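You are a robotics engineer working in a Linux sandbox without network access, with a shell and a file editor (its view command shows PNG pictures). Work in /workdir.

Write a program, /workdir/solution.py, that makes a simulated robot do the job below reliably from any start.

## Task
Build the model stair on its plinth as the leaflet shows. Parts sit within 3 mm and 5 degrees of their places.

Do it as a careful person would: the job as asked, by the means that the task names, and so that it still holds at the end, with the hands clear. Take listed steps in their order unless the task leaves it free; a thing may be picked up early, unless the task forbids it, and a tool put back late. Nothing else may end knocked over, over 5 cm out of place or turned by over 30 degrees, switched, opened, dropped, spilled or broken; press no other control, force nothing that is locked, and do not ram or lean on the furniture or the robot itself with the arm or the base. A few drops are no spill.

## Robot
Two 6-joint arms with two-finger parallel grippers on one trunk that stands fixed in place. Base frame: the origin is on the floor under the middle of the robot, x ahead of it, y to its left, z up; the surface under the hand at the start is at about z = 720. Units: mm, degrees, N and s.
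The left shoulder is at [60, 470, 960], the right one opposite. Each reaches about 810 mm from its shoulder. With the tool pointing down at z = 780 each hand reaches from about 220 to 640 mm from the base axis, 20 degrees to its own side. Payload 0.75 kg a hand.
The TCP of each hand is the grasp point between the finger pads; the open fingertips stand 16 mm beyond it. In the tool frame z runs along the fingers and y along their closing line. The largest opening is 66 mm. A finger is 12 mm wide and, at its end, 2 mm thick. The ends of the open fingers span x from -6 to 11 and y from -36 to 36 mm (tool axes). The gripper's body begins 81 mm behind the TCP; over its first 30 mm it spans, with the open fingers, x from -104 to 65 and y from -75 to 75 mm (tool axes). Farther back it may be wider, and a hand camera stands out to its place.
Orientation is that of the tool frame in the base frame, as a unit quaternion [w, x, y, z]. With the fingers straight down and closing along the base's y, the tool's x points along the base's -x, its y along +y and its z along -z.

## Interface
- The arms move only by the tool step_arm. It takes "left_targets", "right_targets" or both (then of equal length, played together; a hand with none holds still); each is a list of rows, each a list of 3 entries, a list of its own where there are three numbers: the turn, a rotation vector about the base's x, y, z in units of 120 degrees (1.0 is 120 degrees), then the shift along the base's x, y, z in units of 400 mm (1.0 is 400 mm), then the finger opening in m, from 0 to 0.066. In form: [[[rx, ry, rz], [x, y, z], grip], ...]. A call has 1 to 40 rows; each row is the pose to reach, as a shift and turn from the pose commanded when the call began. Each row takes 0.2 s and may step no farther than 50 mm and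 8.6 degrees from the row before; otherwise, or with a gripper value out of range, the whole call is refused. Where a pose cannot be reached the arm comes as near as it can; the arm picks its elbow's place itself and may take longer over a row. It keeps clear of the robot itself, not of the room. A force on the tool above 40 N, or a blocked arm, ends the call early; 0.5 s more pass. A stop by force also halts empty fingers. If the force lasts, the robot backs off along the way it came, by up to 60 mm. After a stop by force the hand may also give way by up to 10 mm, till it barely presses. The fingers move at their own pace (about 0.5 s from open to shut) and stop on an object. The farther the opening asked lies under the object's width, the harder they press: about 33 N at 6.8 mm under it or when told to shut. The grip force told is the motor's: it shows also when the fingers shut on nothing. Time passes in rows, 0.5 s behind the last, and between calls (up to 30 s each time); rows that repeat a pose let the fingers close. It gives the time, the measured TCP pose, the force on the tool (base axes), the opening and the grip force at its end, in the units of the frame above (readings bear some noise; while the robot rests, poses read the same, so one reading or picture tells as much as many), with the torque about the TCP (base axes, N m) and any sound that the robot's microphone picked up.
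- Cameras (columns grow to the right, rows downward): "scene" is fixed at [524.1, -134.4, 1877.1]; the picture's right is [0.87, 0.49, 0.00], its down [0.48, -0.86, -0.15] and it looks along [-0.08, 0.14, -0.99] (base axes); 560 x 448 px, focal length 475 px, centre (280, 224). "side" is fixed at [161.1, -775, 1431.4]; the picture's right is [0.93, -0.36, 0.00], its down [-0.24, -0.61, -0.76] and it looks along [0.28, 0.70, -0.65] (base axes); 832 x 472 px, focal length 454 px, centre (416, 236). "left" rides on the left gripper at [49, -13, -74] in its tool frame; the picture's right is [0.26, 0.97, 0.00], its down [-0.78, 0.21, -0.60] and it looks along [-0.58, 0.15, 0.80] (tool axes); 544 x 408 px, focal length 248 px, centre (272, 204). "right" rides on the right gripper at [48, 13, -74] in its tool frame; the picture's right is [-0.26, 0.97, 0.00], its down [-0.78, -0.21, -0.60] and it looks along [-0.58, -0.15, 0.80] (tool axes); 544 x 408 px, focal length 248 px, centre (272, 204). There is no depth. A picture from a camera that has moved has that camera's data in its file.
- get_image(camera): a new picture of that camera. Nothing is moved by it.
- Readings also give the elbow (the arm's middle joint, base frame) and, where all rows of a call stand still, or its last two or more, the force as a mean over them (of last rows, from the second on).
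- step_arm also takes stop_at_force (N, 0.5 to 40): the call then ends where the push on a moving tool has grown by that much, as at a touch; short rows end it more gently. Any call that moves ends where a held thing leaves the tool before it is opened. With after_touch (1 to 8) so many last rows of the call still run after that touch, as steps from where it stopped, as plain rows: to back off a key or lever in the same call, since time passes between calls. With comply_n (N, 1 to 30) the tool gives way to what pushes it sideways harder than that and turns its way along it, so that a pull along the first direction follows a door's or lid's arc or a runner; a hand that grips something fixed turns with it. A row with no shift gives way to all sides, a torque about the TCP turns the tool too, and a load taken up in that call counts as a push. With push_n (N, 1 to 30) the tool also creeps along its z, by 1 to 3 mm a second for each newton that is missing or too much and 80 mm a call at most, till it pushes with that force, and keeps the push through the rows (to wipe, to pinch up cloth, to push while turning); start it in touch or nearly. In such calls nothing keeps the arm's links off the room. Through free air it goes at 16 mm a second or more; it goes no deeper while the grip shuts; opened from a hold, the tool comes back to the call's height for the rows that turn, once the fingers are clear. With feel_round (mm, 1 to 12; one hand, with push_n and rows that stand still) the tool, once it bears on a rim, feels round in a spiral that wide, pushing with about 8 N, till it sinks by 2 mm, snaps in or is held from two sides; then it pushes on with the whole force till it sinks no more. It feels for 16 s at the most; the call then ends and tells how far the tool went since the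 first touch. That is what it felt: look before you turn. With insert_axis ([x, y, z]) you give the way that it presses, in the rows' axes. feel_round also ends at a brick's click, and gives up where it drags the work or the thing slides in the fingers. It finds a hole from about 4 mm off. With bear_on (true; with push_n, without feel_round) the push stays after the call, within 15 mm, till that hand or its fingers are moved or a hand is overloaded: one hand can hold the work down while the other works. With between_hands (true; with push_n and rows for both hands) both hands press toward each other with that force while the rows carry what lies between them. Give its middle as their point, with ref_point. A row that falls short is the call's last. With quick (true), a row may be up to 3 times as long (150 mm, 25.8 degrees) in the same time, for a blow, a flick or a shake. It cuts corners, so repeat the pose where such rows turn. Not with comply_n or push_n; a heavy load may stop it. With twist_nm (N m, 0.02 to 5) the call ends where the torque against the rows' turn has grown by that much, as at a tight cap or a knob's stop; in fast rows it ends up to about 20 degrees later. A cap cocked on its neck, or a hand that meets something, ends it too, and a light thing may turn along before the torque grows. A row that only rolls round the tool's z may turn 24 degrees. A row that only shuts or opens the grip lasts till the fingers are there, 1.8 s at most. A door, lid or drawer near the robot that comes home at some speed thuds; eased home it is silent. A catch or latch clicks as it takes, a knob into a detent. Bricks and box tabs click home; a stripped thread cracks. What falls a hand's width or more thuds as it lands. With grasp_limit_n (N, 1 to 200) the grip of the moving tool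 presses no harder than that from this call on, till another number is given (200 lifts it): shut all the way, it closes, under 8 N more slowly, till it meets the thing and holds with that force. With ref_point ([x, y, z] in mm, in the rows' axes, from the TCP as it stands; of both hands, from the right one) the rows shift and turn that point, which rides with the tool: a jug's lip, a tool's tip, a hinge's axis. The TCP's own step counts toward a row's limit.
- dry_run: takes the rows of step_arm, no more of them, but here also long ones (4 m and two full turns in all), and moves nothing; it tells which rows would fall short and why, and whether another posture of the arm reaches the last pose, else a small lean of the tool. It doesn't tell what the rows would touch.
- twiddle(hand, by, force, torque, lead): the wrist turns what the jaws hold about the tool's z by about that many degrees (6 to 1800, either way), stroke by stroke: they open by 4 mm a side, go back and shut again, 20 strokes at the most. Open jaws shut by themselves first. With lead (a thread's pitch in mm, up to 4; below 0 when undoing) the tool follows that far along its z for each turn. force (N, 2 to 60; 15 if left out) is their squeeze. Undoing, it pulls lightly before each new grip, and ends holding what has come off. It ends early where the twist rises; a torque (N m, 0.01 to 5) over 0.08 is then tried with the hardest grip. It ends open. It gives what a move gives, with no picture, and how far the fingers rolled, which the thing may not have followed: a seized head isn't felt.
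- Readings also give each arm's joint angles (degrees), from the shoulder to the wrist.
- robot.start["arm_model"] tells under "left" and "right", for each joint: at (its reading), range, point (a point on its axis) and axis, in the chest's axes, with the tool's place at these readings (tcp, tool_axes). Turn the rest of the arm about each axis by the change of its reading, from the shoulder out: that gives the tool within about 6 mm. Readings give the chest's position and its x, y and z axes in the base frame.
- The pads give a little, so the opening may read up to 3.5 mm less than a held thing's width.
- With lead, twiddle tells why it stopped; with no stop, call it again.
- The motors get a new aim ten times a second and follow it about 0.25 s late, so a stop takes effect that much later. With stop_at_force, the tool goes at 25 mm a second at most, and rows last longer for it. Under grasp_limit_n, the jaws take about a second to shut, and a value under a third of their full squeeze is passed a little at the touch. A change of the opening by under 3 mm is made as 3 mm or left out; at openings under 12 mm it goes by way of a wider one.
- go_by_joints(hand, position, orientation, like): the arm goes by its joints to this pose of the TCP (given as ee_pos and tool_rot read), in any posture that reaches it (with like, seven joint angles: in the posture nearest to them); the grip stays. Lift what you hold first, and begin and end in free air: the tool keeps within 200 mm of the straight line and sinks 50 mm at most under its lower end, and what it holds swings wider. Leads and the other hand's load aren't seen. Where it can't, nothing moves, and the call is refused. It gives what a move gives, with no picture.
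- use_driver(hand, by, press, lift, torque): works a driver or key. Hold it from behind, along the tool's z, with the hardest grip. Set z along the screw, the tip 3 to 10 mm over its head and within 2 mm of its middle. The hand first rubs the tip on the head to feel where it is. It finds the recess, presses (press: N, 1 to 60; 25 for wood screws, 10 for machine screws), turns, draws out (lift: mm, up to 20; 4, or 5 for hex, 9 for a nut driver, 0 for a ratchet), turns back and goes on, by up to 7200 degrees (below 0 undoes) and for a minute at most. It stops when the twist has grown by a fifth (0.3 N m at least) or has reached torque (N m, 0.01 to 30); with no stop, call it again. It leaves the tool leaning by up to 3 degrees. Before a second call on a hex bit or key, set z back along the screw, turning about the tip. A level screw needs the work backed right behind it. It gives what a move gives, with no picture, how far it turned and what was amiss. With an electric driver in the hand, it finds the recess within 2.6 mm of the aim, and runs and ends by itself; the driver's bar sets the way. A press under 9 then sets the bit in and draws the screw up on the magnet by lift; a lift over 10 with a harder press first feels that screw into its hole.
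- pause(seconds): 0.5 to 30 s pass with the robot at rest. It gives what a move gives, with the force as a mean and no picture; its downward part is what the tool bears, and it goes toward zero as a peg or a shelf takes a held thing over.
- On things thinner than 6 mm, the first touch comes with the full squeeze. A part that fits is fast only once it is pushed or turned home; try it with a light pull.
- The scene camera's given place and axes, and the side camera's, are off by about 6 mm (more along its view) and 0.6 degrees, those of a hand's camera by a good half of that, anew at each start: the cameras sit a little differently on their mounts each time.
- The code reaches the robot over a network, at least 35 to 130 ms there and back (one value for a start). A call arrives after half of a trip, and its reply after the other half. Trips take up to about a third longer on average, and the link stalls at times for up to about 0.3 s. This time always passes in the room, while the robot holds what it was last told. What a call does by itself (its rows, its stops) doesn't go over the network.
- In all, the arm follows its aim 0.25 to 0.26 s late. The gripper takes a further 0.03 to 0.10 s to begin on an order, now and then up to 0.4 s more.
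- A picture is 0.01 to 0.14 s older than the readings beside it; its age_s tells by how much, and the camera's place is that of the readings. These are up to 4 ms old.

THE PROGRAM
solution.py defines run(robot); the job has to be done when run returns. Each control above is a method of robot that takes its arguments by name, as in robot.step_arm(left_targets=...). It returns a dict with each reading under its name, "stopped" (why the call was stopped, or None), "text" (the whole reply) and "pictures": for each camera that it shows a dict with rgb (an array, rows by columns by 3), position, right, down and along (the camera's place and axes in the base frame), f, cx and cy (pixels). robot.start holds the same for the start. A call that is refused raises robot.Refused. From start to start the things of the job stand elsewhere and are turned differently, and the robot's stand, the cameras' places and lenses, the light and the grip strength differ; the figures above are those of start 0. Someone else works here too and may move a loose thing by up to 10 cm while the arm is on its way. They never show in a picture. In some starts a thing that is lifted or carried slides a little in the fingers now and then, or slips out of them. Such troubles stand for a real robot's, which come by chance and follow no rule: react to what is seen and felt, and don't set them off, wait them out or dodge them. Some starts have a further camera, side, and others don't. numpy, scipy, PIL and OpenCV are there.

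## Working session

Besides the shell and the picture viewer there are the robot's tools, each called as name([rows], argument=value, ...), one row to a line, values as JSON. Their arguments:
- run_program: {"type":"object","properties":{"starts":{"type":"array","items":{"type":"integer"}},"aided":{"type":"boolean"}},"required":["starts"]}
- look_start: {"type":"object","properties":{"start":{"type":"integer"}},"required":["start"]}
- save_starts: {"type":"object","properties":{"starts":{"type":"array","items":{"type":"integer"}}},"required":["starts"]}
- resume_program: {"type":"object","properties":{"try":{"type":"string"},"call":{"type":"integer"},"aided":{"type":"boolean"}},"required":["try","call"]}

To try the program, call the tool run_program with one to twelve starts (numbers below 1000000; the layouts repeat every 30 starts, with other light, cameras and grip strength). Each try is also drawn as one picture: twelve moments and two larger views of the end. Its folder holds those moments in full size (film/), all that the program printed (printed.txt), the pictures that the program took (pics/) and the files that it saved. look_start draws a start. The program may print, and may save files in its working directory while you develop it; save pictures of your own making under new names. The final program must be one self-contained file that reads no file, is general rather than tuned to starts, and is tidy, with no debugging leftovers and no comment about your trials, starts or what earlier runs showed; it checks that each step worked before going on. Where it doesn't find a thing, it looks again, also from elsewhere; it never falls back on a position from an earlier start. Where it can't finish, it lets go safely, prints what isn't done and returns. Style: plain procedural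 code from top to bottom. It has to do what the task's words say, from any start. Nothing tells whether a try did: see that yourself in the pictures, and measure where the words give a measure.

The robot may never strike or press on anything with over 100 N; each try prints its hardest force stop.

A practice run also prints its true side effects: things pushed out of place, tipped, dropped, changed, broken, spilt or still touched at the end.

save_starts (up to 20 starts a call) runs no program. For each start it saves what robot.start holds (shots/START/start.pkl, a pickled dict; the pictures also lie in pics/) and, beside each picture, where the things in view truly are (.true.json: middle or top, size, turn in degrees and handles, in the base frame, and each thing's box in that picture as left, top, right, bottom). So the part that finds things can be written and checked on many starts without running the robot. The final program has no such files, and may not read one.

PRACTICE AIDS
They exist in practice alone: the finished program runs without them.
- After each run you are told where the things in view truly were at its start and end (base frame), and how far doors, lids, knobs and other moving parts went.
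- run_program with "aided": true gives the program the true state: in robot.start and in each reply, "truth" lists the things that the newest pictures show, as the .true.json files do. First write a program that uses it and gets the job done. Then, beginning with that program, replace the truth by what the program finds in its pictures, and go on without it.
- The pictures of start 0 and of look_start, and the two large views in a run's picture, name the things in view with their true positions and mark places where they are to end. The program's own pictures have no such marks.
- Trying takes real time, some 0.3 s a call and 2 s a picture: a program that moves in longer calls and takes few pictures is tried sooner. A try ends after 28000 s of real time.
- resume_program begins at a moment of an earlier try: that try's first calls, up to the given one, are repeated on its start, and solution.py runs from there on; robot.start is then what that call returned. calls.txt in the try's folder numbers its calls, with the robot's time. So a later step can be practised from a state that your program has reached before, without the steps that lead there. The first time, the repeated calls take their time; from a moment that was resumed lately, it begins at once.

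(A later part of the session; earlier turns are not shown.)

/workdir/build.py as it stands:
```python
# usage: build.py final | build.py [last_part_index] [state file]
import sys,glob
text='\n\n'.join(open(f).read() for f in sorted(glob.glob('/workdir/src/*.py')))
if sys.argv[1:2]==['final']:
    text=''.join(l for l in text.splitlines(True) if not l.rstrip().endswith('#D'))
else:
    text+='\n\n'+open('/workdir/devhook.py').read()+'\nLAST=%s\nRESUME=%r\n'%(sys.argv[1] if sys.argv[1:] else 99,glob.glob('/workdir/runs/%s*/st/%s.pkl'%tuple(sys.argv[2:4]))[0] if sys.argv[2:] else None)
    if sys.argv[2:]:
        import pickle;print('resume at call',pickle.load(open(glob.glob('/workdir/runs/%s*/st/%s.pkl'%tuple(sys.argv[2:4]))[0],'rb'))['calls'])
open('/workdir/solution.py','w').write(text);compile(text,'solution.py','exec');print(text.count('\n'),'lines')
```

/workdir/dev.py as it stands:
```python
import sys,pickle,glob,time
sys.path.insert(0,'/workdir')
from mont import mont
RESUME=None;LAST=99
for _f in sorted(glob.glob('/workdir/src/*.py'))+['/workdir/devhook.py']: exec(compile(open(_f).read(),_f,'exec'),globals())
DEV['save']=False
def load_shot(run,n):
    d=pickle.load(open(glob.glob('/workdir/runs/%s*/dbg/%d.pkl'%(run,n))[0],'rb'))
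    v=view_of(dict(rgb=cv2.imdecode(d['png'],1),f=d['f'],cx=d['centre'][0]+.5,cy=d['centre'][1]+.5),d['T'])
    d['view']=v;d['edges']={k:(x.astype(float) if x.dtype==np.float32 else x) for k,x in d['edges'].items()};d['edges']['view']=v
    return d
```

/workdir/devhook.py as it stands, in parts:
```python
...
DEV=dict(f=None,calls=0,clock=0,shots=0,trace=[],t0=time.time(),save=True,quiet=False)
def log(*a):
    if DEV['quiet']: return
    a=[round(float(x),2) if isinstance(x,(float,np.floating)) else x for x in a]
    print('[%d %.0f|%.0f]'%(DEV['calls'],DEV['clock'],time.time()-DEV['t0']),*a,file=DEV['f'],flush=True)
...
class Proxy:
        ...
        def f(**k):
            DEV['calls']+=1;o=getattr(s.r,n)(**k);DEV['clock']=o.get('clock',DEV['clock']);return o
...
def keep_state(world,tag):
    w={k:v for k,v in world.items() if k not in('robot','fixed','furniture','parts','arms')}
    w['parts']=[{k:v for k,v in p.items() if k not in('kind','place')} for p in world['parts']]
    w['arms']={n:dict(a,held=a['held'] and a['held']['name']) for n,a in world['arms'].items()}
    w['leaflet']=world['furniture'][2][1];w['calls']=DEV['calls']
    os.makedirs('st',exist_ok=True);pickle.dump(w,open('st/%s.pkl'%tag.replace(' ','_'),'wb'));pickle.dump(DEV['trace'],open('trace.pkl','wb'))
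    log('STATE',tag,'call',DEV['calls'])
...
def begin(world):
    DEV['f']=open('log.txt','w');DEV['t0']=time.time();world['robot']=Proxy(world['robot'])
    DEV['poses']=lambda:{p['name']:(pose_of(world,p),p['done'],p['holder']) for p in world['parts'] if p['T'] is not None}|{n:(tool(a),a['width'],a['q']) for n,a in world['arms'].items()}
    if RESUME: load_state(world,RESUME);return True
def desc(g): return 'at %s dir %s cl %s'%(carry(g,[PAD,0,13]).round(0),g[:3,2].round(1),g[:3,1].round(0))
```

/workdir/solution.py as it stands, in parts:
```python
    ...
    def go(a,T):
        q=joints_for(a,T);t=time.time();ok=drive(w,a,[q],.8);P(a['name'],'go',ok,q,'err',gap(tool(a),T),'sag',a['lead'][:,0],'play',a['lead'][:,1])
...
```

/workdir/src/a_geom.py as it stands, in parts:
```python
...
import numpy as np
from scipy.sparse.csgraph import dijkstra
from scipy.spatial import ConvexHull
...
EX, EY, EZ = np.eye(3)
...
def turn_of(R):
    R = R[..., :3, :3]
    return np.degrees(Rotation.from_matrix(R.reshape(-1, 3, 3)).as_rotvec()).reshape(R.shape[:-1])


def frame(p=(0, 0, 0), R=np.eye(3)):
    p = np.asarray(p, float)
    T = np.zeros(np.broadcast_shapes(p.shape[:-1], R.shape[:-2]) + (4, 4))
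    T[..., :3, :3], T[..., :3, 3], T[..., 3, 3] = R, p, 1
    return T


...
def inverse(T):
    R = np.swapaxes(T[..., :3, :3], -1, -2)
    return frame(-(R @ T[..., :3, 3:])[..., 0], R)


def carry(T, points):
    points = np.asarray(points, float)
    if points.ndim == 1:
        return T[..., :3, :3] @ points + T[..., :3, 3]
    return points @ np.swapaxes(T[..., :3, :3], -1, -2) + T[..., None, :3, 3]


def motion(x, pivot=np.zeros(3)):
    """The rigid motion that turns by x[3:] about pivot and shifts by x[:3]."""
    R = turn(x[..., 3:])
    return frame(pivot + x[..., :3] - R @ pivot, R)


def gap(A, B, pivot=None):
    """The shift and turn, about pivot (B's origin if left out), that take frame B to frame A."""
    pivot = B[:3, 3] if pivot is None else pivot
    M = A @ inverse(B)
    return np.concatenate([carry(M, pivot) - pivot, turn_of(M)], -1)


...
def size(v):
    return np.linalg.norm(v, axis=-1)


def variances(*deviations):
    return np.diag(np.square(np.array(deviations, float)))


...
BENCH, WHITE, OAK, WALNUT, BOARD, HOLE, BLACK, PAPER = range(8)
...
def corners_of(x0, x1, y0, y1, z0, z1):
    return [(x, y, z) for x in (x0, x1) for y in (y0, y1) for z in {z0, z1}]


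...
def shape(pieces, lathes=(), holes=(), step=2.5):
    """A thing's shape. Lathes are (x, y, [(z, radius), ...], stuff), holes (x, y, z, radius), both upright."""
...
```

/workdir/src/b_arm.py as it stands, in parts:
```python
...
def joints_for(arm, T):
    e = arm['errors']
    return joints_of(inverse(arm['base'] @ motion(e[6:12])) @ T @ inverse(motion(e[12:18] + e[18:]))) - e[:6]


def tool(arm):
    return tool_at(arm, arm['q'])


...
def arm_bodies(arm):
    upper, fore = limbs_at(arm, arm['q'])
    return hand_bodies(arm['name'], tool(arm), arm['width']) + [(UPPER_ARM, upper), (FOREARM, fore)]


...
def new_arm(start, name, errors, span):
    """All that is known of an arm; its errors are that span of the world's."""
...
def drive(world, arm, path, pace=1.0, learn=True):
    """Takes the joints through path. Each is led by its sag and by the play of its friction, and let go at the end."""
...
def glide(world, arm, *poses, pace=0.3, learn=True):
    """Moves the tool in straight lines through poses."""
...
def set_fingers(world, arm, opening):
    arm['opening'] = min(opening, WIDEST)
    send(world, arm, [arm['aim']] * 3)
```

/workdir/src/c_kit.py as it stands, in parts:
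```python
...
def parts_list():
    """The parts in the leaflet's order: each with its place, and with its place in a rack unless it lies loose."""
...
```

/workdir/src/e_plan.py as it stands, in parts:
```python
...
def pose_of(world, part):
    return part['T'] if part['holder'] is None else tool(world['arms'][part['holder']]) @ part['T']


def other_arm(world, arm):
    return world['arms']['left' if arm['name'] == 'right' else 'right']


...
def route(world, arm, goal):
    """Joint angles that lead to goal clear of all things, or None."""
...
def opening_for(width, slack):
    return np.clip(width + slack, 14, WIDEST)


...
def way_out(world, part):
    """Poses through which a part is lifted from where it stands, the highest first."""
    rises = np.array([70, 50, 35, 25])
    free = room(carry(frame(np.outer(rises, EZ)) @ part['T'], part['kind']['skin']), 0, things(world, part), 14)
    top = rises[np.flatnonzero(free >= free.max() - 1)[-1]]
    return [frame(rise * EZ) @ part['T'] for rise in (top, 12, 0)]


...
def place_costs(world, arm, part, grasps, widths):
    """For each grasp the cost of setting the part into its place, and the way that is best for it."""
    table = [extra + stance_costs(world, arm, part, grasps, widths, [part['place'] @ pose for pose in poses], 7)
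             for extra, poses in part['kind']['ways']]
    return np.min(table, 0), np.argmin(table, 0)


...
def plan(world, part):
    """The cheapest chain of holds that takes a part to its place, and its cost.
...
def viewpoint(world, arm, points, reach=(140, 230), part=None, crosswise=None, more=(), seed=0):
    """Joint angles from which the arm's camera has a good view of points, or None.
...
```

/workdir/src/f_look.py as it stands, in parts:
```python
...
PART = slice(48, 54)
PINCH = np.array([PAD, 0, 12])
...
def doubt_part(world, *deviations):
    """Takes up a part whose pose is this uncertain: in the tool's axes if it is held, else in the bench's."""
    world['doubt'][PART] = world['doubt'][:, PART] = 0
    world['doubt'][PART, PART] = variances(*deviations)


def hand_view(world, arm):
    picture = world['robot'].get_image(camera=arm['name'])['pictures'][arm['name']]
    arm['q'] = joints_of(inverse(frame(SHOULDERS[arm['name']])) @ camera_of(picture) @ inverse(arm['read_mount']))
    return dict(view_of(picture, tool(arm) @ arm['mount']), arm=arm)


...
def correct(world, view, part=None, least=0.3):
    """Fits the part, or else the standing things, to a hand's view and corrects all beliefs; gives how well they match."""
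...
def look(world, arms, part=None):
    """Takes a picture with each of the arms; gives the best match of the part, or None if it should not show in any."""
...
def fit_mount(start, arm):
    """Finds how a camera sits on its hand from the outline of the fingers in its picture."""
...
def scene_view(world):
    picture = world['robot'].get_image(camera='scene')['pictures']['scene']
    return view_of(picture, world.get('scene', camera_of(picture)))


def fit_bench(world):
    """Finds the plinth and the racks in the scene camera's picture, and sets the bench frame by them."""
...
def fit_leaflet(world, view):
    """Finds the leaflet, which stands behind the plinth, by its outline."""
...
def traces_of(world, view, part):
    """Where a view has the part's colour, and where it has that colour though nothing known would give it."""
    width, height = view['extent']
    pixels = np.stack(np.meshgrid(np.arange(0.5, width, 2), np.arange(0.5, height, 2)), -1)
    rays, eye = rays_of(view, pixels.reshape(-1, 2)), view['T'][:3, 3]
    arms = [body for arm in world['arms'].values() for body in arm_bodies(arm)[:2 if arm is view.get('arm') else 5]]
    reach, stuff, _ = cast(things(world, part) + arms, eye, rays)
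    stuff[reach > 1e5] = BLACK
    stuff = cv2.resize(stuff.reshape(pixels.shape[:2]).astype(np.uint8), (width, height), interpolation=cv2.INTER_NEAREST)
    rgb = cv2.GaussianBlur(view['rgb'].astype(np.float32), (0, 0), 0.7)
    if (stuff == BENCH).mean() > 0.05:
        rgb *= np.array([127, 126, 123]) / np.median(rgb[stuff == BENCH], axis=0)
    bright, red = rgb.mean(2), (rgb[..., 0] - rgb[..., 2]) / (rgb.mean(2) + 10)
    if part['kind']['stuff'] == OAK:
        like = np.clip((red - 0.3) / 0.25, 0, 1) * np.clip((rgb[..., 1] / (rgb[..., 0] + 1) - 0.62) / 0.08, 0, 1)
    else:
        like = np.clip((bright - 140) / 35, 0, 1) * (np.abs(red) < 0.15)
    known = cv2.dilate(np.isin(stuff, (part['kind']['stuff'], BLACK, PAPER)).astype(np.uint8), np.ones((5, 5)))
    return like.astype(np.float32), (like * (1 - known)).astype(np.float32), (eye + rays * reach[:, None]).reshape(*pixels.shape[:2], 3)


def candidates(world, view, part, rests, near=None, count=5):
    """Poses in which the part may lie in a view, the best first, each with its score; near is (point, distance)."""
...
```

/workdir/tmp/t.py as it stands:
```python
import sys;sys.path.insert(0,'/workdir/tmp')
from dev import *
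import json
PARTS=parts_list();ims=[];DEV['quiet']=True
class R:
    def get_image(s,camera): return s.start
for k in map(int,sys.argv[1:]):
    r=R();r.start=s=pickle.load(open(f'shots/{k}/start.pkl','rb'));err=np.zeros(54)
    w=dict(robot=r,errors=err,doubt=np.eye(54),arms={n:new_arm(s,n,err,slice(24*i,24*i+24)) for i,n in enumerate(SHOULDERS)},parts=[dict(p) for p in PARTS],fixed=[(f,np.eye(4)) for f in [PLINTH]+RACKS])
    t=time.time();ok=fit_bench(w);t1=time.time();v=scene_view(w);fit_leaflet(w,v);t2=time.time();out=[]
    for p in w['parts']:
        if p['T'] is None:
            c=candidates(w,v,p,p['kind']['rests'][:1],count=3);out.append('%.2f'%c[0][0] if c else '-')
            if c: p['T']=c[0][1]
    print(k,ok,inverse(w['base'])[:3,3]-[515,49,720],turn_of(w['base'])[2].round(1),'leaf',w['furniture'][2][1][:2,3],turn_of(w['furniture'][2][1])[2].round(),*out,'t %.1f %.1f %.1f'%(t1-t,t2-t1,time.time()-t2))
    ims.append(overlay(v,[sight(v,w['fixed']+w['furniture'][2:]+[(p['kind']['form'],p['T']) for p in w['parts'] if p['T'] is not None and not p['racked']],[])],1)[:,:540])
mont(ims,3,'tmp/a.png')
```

View /workdir/tmp/a.png

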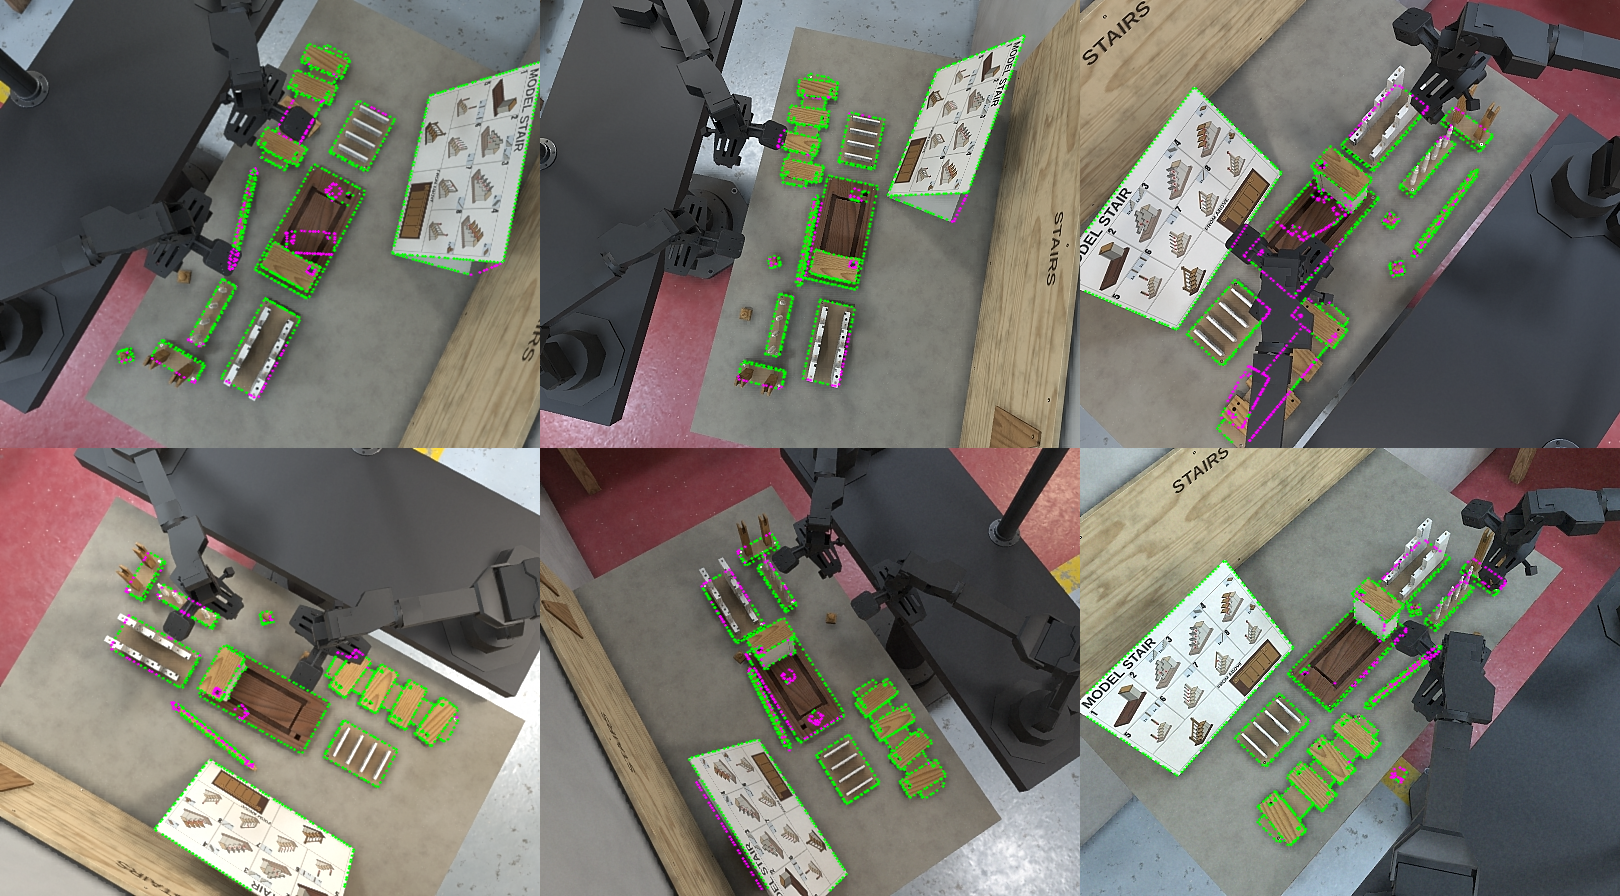

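```bash
cd /workdir; python3 - <<'E'
s=open('src/f_look.py').read()
s=s.replace('''    stuff[reach > 1e5] = BLACK
''','''    ground = eye + rays * reach[:, None]
    stuff[(np.abs(ground[:, :2] - (20, 0)) > (320, 620)).any(1)] = BLACK
''').replace('''(eye + rays * reach[:, None]).reshape(*pixels.shape[:2], 3)''','''ground.reshape(*pixels.shape[:2], 3)''')
s=s.replace('''    bright, red = rgb.mean(2), (rgb[..., 0] - rgb[..., 2]) / (rgb.mean(2) + 10)
''','''    bright, yellow = rgb.mean(2), (rgb[..., 1] - rgb[..., 2]) / (rgb.mean(2) + 10)
''').replace('''np.clip((red - 0.3) / 0.25, 0, 1) * np.clip((rgb[..., 1] / (rgb[..., 0] + 1) - 0.62) / 0.08, 0, 1)''','''np.clip((yellow - 0.2) / 0.12, 0, 1)''').replace("(np.abs(red) < 0.15)","(np.abs(yellow) < 0.1)")
open('src/f_look.py','w').write(s)
E
cat > src/g_job.py <<'E'
# ---------------------------------------------------------------- handling the parts

IN_HAND = (1.5, 0.4, 1.5, 1, 3, 1)


def travel(world, arm, goal):
    """Takes an arm to joint angles, round whatever is in the way."""
    path = None if goal is None else route(world, arm, goal)
    log('travel', arm['name'], goal, None if path is None else len(path))  #D
    return path is not None and drive(world, arm, path, 0.8)


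def park(world, arm):
    return np.abs(arm['q'] - PARK).max() < 8 or travel(world, arm, PARK)


def steer(world, arm, T, points, within, tries=4):
    """Brings the tool to T until points (in the tool's frame) lie within that many mm of their places."""
    for _ in range(tries):
        if size(carry(tool(arm), points) - carry(T, points)).max() < within:
            break
        if not glide(world, arm, T):
            return False
    log('  steer', arm['name'], _, gap(tool(arm), T), within)  #D
    return True


def back_away(world, arm):
    return glide(world, arm, tool(arm) @ frame(-BACK_OFF[-1] * EZ), pace=0.25)


def calibrate(world, arm):
    """Looks at the plinth and the racks from several sides until the arm's errors are known."""
    side = 1 if arm['name'] == 'left' else -1
    spots = [(-60, 200, 10), (0, 0, 30), (-60, 200, 10), (0, 280, 20), (0, 60, 20), (-100, 300, 10)]
    good = 0
    for seed, spot in enumerate(spots):
        points = np.multiply(spot, (1, side, 1)) + np.array(corners_of(-70, 70, -90, 90, 20, 20))
        far = (330, 380) if good == 0 else (230, 300)
        last = tool(arm)[:3, 3] if good else None
        if travel(world, arm, viewpoint(world, arm, points, far, crosswise=last, seed=seed)):
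            good += (correct(world, hand_view(world, arm)) or 0) > 0.3
        if good == 4:
            break
    log('calibrated', arm['name'], good, arm['errors'])  #D
    return park(world, arm) and good > 1


def inspect(world, part, rests, T):
    """Looks closely for the part near the pose T, with whichever hand has a view."""
    part['T'], points = T, carry(T, part['kind']['skin'][::4])
    span = size(np.ptp(points, axis=0))
    for arm in sorted(world['arms'].values(), key=lambda arm: size(arm['base'][:3, 3] - T[:3, 3])):
        set_fingers(world, arm, WIDEST)
        if travel(world, arm, viewpoint(world, arm, points, (130 + span / 3, 220 + span / 3), part)):
            view = hand_view(world, arm)
            correct(world, view)
            view['T'] = tool(arm) @ arm['mount']
            found = candidates(world, view, part, rests, (points.mean(0), span / 2 + 25))
            log('inspect', part['name'], [round(f[0], 2) for f in found])  #D
            if found and found[0][0] > 0.25:
                part['T'] = found[0][1]
                doubt_part(world, 1.5, 1.5, 0.5, 1, 1, 2)
                correct(world, view, part)
                return True
            park(world, arm)
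    part['T'] = None
    return False


def find(world, part):
    """Finds a loose part: where it was, else wherever the scene camera shows something like it."""
    rests = part['kind']['rests']
    if part['T'] is not None and inspect(world, part, rests[:1], part['T']):
        return True
    for arm in world['arms'].values():
        park(world, arm)
    return any(inspect(world, part, rests, T) for _, T in candidates(world, scene_view(world), part, rests, count=3)[:3])


def close_on(world, part, arm, grasp, width):
    """Brings open fingers round the part, looking on the way, and shuts them. Gives the part's pose in the hand, or None."""
    if arm['held'] is None and other_arm(world, arm)['held'] is None:
        park(world, other_arm(world, arm))
    set_fingers(world, arm, opening_for(width, 10))
    planned = pose_of(world, part)
    if not travel(world, arm, joints_for(arm, planned @ grasp @ frame(-BACK_OFF[-1] * EZ))):
        return None
    doubt_part(world, *(IN_HAND if part['holder'] else (2, 2, 0.5, 1.5, 1.5, 2)))
    for back in (22, 0):
        match = look(world, [arm], part)
        if match is not None and match < 0.3:
            part.update(racked=False, sure=False)
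            back_away(world, arm)
            return None
        goal = pose_of(world, part) @ grasp
        if not steer(world, arm, goal @ frame(-max(back, 12) * EZ), [PINCH], 1.5):
            return None
    log('  seen', part['name'], gap(pose_of(world, part), planned))  #D
    if not steer(world, arm, goal, [PINCH], 0.9):
        return None
    set_fingers(world, arm, 0)
    log('  closed', arm['width'], 'for', width, 'tool moved', gap(tool(arm), goal))  #D
    if not max(0.8, width - 4.5) < arm['width'] < width + 2:
        set_fingers(world, arm, opening_for(width, 10))
        back_away(world, arm)
        return None
    slide = gap(inverse(tool(arm)) @ pose_of(world, part), inverse(grasp), PINCH)
    return motion(slide * (1, 0, 1, 0, 1, 0), PINCH) @ inverse(grasp)


def take(world, part, hold):
    """Picks the part up or takes it from the other hand."""
    arm, grasp, width, pose = hold
    giver = world['arms'].get(part['holder'])
    if giver and not (park(world, arm) and travel(world, giver, joints_for(giver, pose @ inverse(part['T'])))):
        return False
    rise = 0 if giver else way_out(world, part)[0][2, 3] - part['T'][2, 3]
    T = close_on(world, part, arm, grasp, width)
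    if T is None:
        return False
    if giver:
        set_fingers(world, giver, opening_for(part['width'], 12))
        giver['held'] = None
    part.update(T=T, holder=arm['name'], width=width, racked=False)
    arm['held'] = part
    if giver:
        back_away(world, giver)
    else:
        glide(world, arm, frame(rise * EZ) @ tool(arm), pace=0.15, learn=False)
    doubt_part(world, *IN_HAND)
    match = look(world, [arm], part)
    log('  in hand', match, gap(part['T'], inverse(grasp), PINCH), arm['width'])  #D
    return not giver or park(world, giver)


def misses(world, part, pose):
    """How far the part's feet are from where they would be at pose: sideways, and upward."""
    off = carry(pose_of(world, part), part['kind']['feet']) - carry(pose, part['kind']['feet'])
    return size(off[:, :2]).max(), off[:, 2].max()


def lower_in(world, part, eyes, above, goal):
    """Lowers the held part from above to goal in short steps; where it meets something it rises and tries a little aside."""
    arm, chance, aside, stuck = eyes[0], np.random.default_rng(0), np.zeros(3), 0
    top = misses(world, part, goal)[1]

    def aim(height):
        return frame(aside) @ motion(gap(above, goal) * height / (above[2, 3] - goal[2, 3]), goal[:3, 3]) @ goal @ inverse(part['T'])

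    for _ in range(30):
        sideways, height = misses(world, part, goal)
        if height < 0.9 or (stuck and height < 2):
            return True
        if not glide(world, arm, aim(max(height - 6.5, -1.5)), pace=0.06, learn=False):
            return False
        world['doubt'][PART, PART] += variances(0.3, 0.1, 0.3, 0.2, 0.7, 0.2)
        look(world, eyes, part)
        now = misses(world, part, goal)[1]
        log('  lower', height, '->', now, 'off', gap(pose_of(world, part), goal), 'aside', aside)  #D
        if now > max(height - 4, 0.9):
            stuck += 1
            if stuck > 10:
                break
            aside = chance.normal(size=3) * min(0.15 * stuck, 0.7) * (1, 1, 0)
            steer(world, arm, aim(now + 2.5), carry(part['T'], part['kind']['feet']), 0.7, 3)
    glide(world, arm, aim(top))
    return False


def put(world, part):
    """Sets the held part into its place, watched by the other hand, and lets go."""
    arm, kind = world['arms'][part['holder']], part['kind']
    watcher = other_arm(world, arm)
    costs, ways = place_costs(world, arm, part, kind['turns'] @ inverse(part['T']), np.full(len(kind['turns']), part['width']))
    part['T'] = part['T'] @ inverse(kind['turns'][costs.argmin()])
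    poses = [part['place'] @ pose for pose in kind['ways'][ways[costs.argmin()]][1]]
    if not (park(world, watcher) and travel(world, arm, joints_for(arm, poses[0] @ inverse(part['T'])))):
        return False
    set_fingers(world, watcher, WIDEST)
    last = poses[-1] @ inverse(part['T'])
    swept = [body for T in (last, last @ frame(-BACK_OFF[-1] * EZ)) for body in arm_bodies(dict(arm, q=joints_for(arm, T)))]
    points = carry(poses[-2], np.vstack([kind['skin'][::len(kind['skin']) // 24]] + [kind['feet']] * 4))
    span = size(np.ptp(points, axis=0))
    view = viewpoint(world, watcher, points, (100 + span / 4, 240 + span / 4), part, (last @ arm['mount'])[:3, 3], swept)
    eyes = [arm, watcher] if travel(world, watcher, view) else [arm]
    doubt_part(world, *IN_HAND)
    for pose in poses[1:-1] + poses[-2:-1]:
        look(world, eyes, part)
        log('  at', gap(pose_of(world, part), part['place']))  #D
        if not steer(world, arm, pose @ inverse(part['T']), carry(part['T'], kind['feet']), 0.7):
            return False
    if not lower_in(world, part, eyes, poses[-2], poses[-1]):
        glide(world, arm, poses[0] @ inverse(part['T']))
        return False
    set_fingers(world, arm, opening_for(part['width'], 7))
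    part.update(T=part['place'], holder=None)
    arm['held'] = None
    back_away(world, arm)
    set_fingers(world, arm, opening_for(part['width'], 20))
    doubt_part(world, 1.5, 1.5, 2, 1.5, 1.5, 1.5)
    match = look(world, eyes, part)
    off = gap(part['T'], part['place'], carry(part['place'], kind['middle']))
    log('PUT', part['name'], match, off)  #D
    part['done'] = match is not None and match > 0.3 and size(off[:3]) < 2 and size(off[3:]) < 3.5
    if part['done']:
        part['T'] = part['place']
    return park(world, watcher) and part['done']


def build_in(world, part):
    """Does whatever it takes to get one part into its place."""
    for _ in range(12):
        if not (part['holder'] or part['racked'] or find(world, part)):
            continue
        holds, cost = plan(world, part)
        log('PLAN', part['name'], cost, holds and ' -> '.join(h[0]['name'] + ' ' + desc(h[1]) for h in holds))  #D
        if holds is None:
            return False
        if not part['holder']:
            take(world, part, holds[0])
        elif len(holds) > 1:
            take(world, part, holds[1])
        else:
            put(world, part)
        if part['done']:
            return True
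    return False


def survey(world):
    """Parks the arms, finds the bench and the loose parts, and calibrates both arms."""
    for arm in world['arms'].values():
        fit_mount(world['robot'].start, arm)
        drive(world, arm, [PARK], 0.8)
    if not any(fit_bench(world) for _ in range(3)):
        return False
    view = scene_view(world)
    fit_leaflet(world, view)
    for part in world['parts']:
        if part['T'] is None:
            found = candidates(world, view, part, part['kind']['rests'][:1], count=3)
            part['T'] = found[0][1] if found and found[0][0] > 0.15 else None
            log('survey', part['name'], [round(f[0], 2) for f in found], found and (found[0][1][:3, 3], turn_of(found[0][1])))  #D
    return all([calibrate(world, arm) for arm in world['arms'].values()])


def run(robot):
    errors = np.zeros(54)
    world = dict(robot=robot, errors=errors, doubt=block_diag(ARM_DOUBT, ARM_DOUBT, np.eye(6)), parts=parts_list(),
                 arms={name: new_arm(robot.start, name, errors, slice(24 * k, 24 * k + 24)) for k, name in enumerate(SHOULDERS)},
                 fixed=[(form, np.eye(4)) for form in [PLINTH] + RACKS])
    resumed = begin(world)  #D
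    if not resumed and not survey(world):
        return
    for part in world['parts'][:LAST + 1]:
        if not part['done']:
            keep_state(world, part['name'])  #D
            if not build_in(world, part):
                print('Not done:', part['name'])
                break
    else:  #D
        keep_state(world, 'end')  #D
    pickle.dump(DEV['trace'], open('trace.pkl', 'wb'))  #D
E
sed -i 's/^from scipy.sparse.csgraph/from scipy.linalg import block_diag\nfrom scipy.sparse.csgraph/' src/a_geom.py
sed -i '1,3s/^import cv2/import os; os.environ["OMP_NUM_THREADS"] = os.environ["OPENBLAS_NUM_THREADS"] = "1"  #D\nimport cv2/' src/a_geom.py
python3 build.py 0; OMP_NUM_THREADS=1 python3 tmp/t.py 0 3 13 24 26 14
```

```text
1552 lines
0 True [-5.83  4.65  3.79] -0.5 leaf [151.03 241.88] 14.0 0.61 0.55 0.55 0.03 0.13 0.43 0.27 t 1.0 0.7 4.1
3 True [110.19 -49.12  -0.41] 0.3 leaf [140.41 329.26] -10.0 0.47 0.49 0.46 0.44 0.33 0.55 0.45 t 1.0 0.6 4.2
13 True [-49.84 -87.99  -0.62] 0.2 leaf [110.88 143.66] 9.0 0.26 0.06 0.03 0.02 0.12 0.49 0.23 t 1.1 0.6 4.4
24 True [-49.87  55.01  -1.47] -0.1 leaf [204.66 153.86] -2.0 0.56 0.56 0.54 0.48 0.33 0.38 - t 1.1 0.6 4.0
26 True [ -1.1   11.33 -14.13] 0.3 leaf [153.58 278.47] 3.0 0.64 0.60 0.59 0.59 0.37 0.35 0.37 t 1.0 0.6 4.2
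14 True [52.24 -7.15  1.8 ] 0.5 leaf [102.82 284.63] 4.0 0.64 0.58 0.55 0.56 0.30 0.21 0.20 t 0.9 0.7 4.3
```

run_program(starts=[0])

```text
start 0: the program ran to its end; ended at 586 s after 235 calls; force stops 1, the hardest at 40 N; side effects: none; picture: runs/014_start0/film.png
truly, at the start (base frame, mm): plain string middle [515.0, -260.0, 790.0], turned -90.0 degrees; bored string middle [575.0, -260.0, 790.0], turned -90.0 degrees; riser middle [515.0, 372.0, 739.0], turned -90.0 degrees; tread middle [340.0, 444.0, 732.0], turned -86.0 degrees; spindle middle [405.0, -185.0, 786.0], turned -90.0 degrees; riser middle [515.0, 334.0, 739.0], turned -90.0 degrees; tread middle [345.0, 366.0, 732.0], turned -84.0 degrees; spindle middle [405.0, -225.0, 786.0], turned -90.0 degrees; riser middle [515.0, 296.0, 739.0], turned -90.0 degrees; tread middle [350.0, 278.0, 732.0], turned -103.0 degrees; spindle middle [405.0, -265.0, 786.0], turned -90.0 degrees; riser middle [515.0, 258.0, 739.0], turned -90.0 degrees; tread middle [352.0, 190.0, 732.0], turned -90.0 degrees; spindle middle [405.0, -305.0, 786.0], turned -90.0 degrees; handrail middle [357.0, -18.0, 728.0], turned -74.0 degrees; short newel post middle [357.0, -380.0, 804.0], turned -90.0 degrees
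truly, at the end (base frame, mm): plain string middle [473.0, 49.0, 796.0], turned -90.0 degrees; bored string middle [575.0, -260.0, 790.0], turned -90.0 degrees; riser middle [515.0, 372.0, 739.0], turned -90.0 degrees; tread middle [340.0, 444.0, 732.0], turned -86.0 degrees; spindle middle [405.0, -185.0, 786.0], turned -90.0 degrees; riser middle [515.0, 334.0, 739.0], turned -90.0 degrees; tread middle [345.0, 366.0, 732.0], turned -84.0 degrees; spindle middle [405.0, -225.0, 786.0], turned -90.0 degrees; riser middle [515.0, 296.0, 739.0], turned -90.0 degrees; tread middle [350.0, 278.0, 732.0], turned -103.0 degrees; spindle middle [405.0, -265.0, 786.0], turned -90.0 degrees; riser middle [515.0, 258.0, 739.0], turned -90.0 degrees; tread middle [352.0, 190.0, 732.0], turned -90.0 degrees; spindle middle [405.0, -305.0, 786.0], turned -90.0 degrees; handrail middle [357.0, -18.0, 728.0], turned -74.0 degrees; short newel post middle [357.0, -380.0, 804.0], turned -90.0 degrees
```

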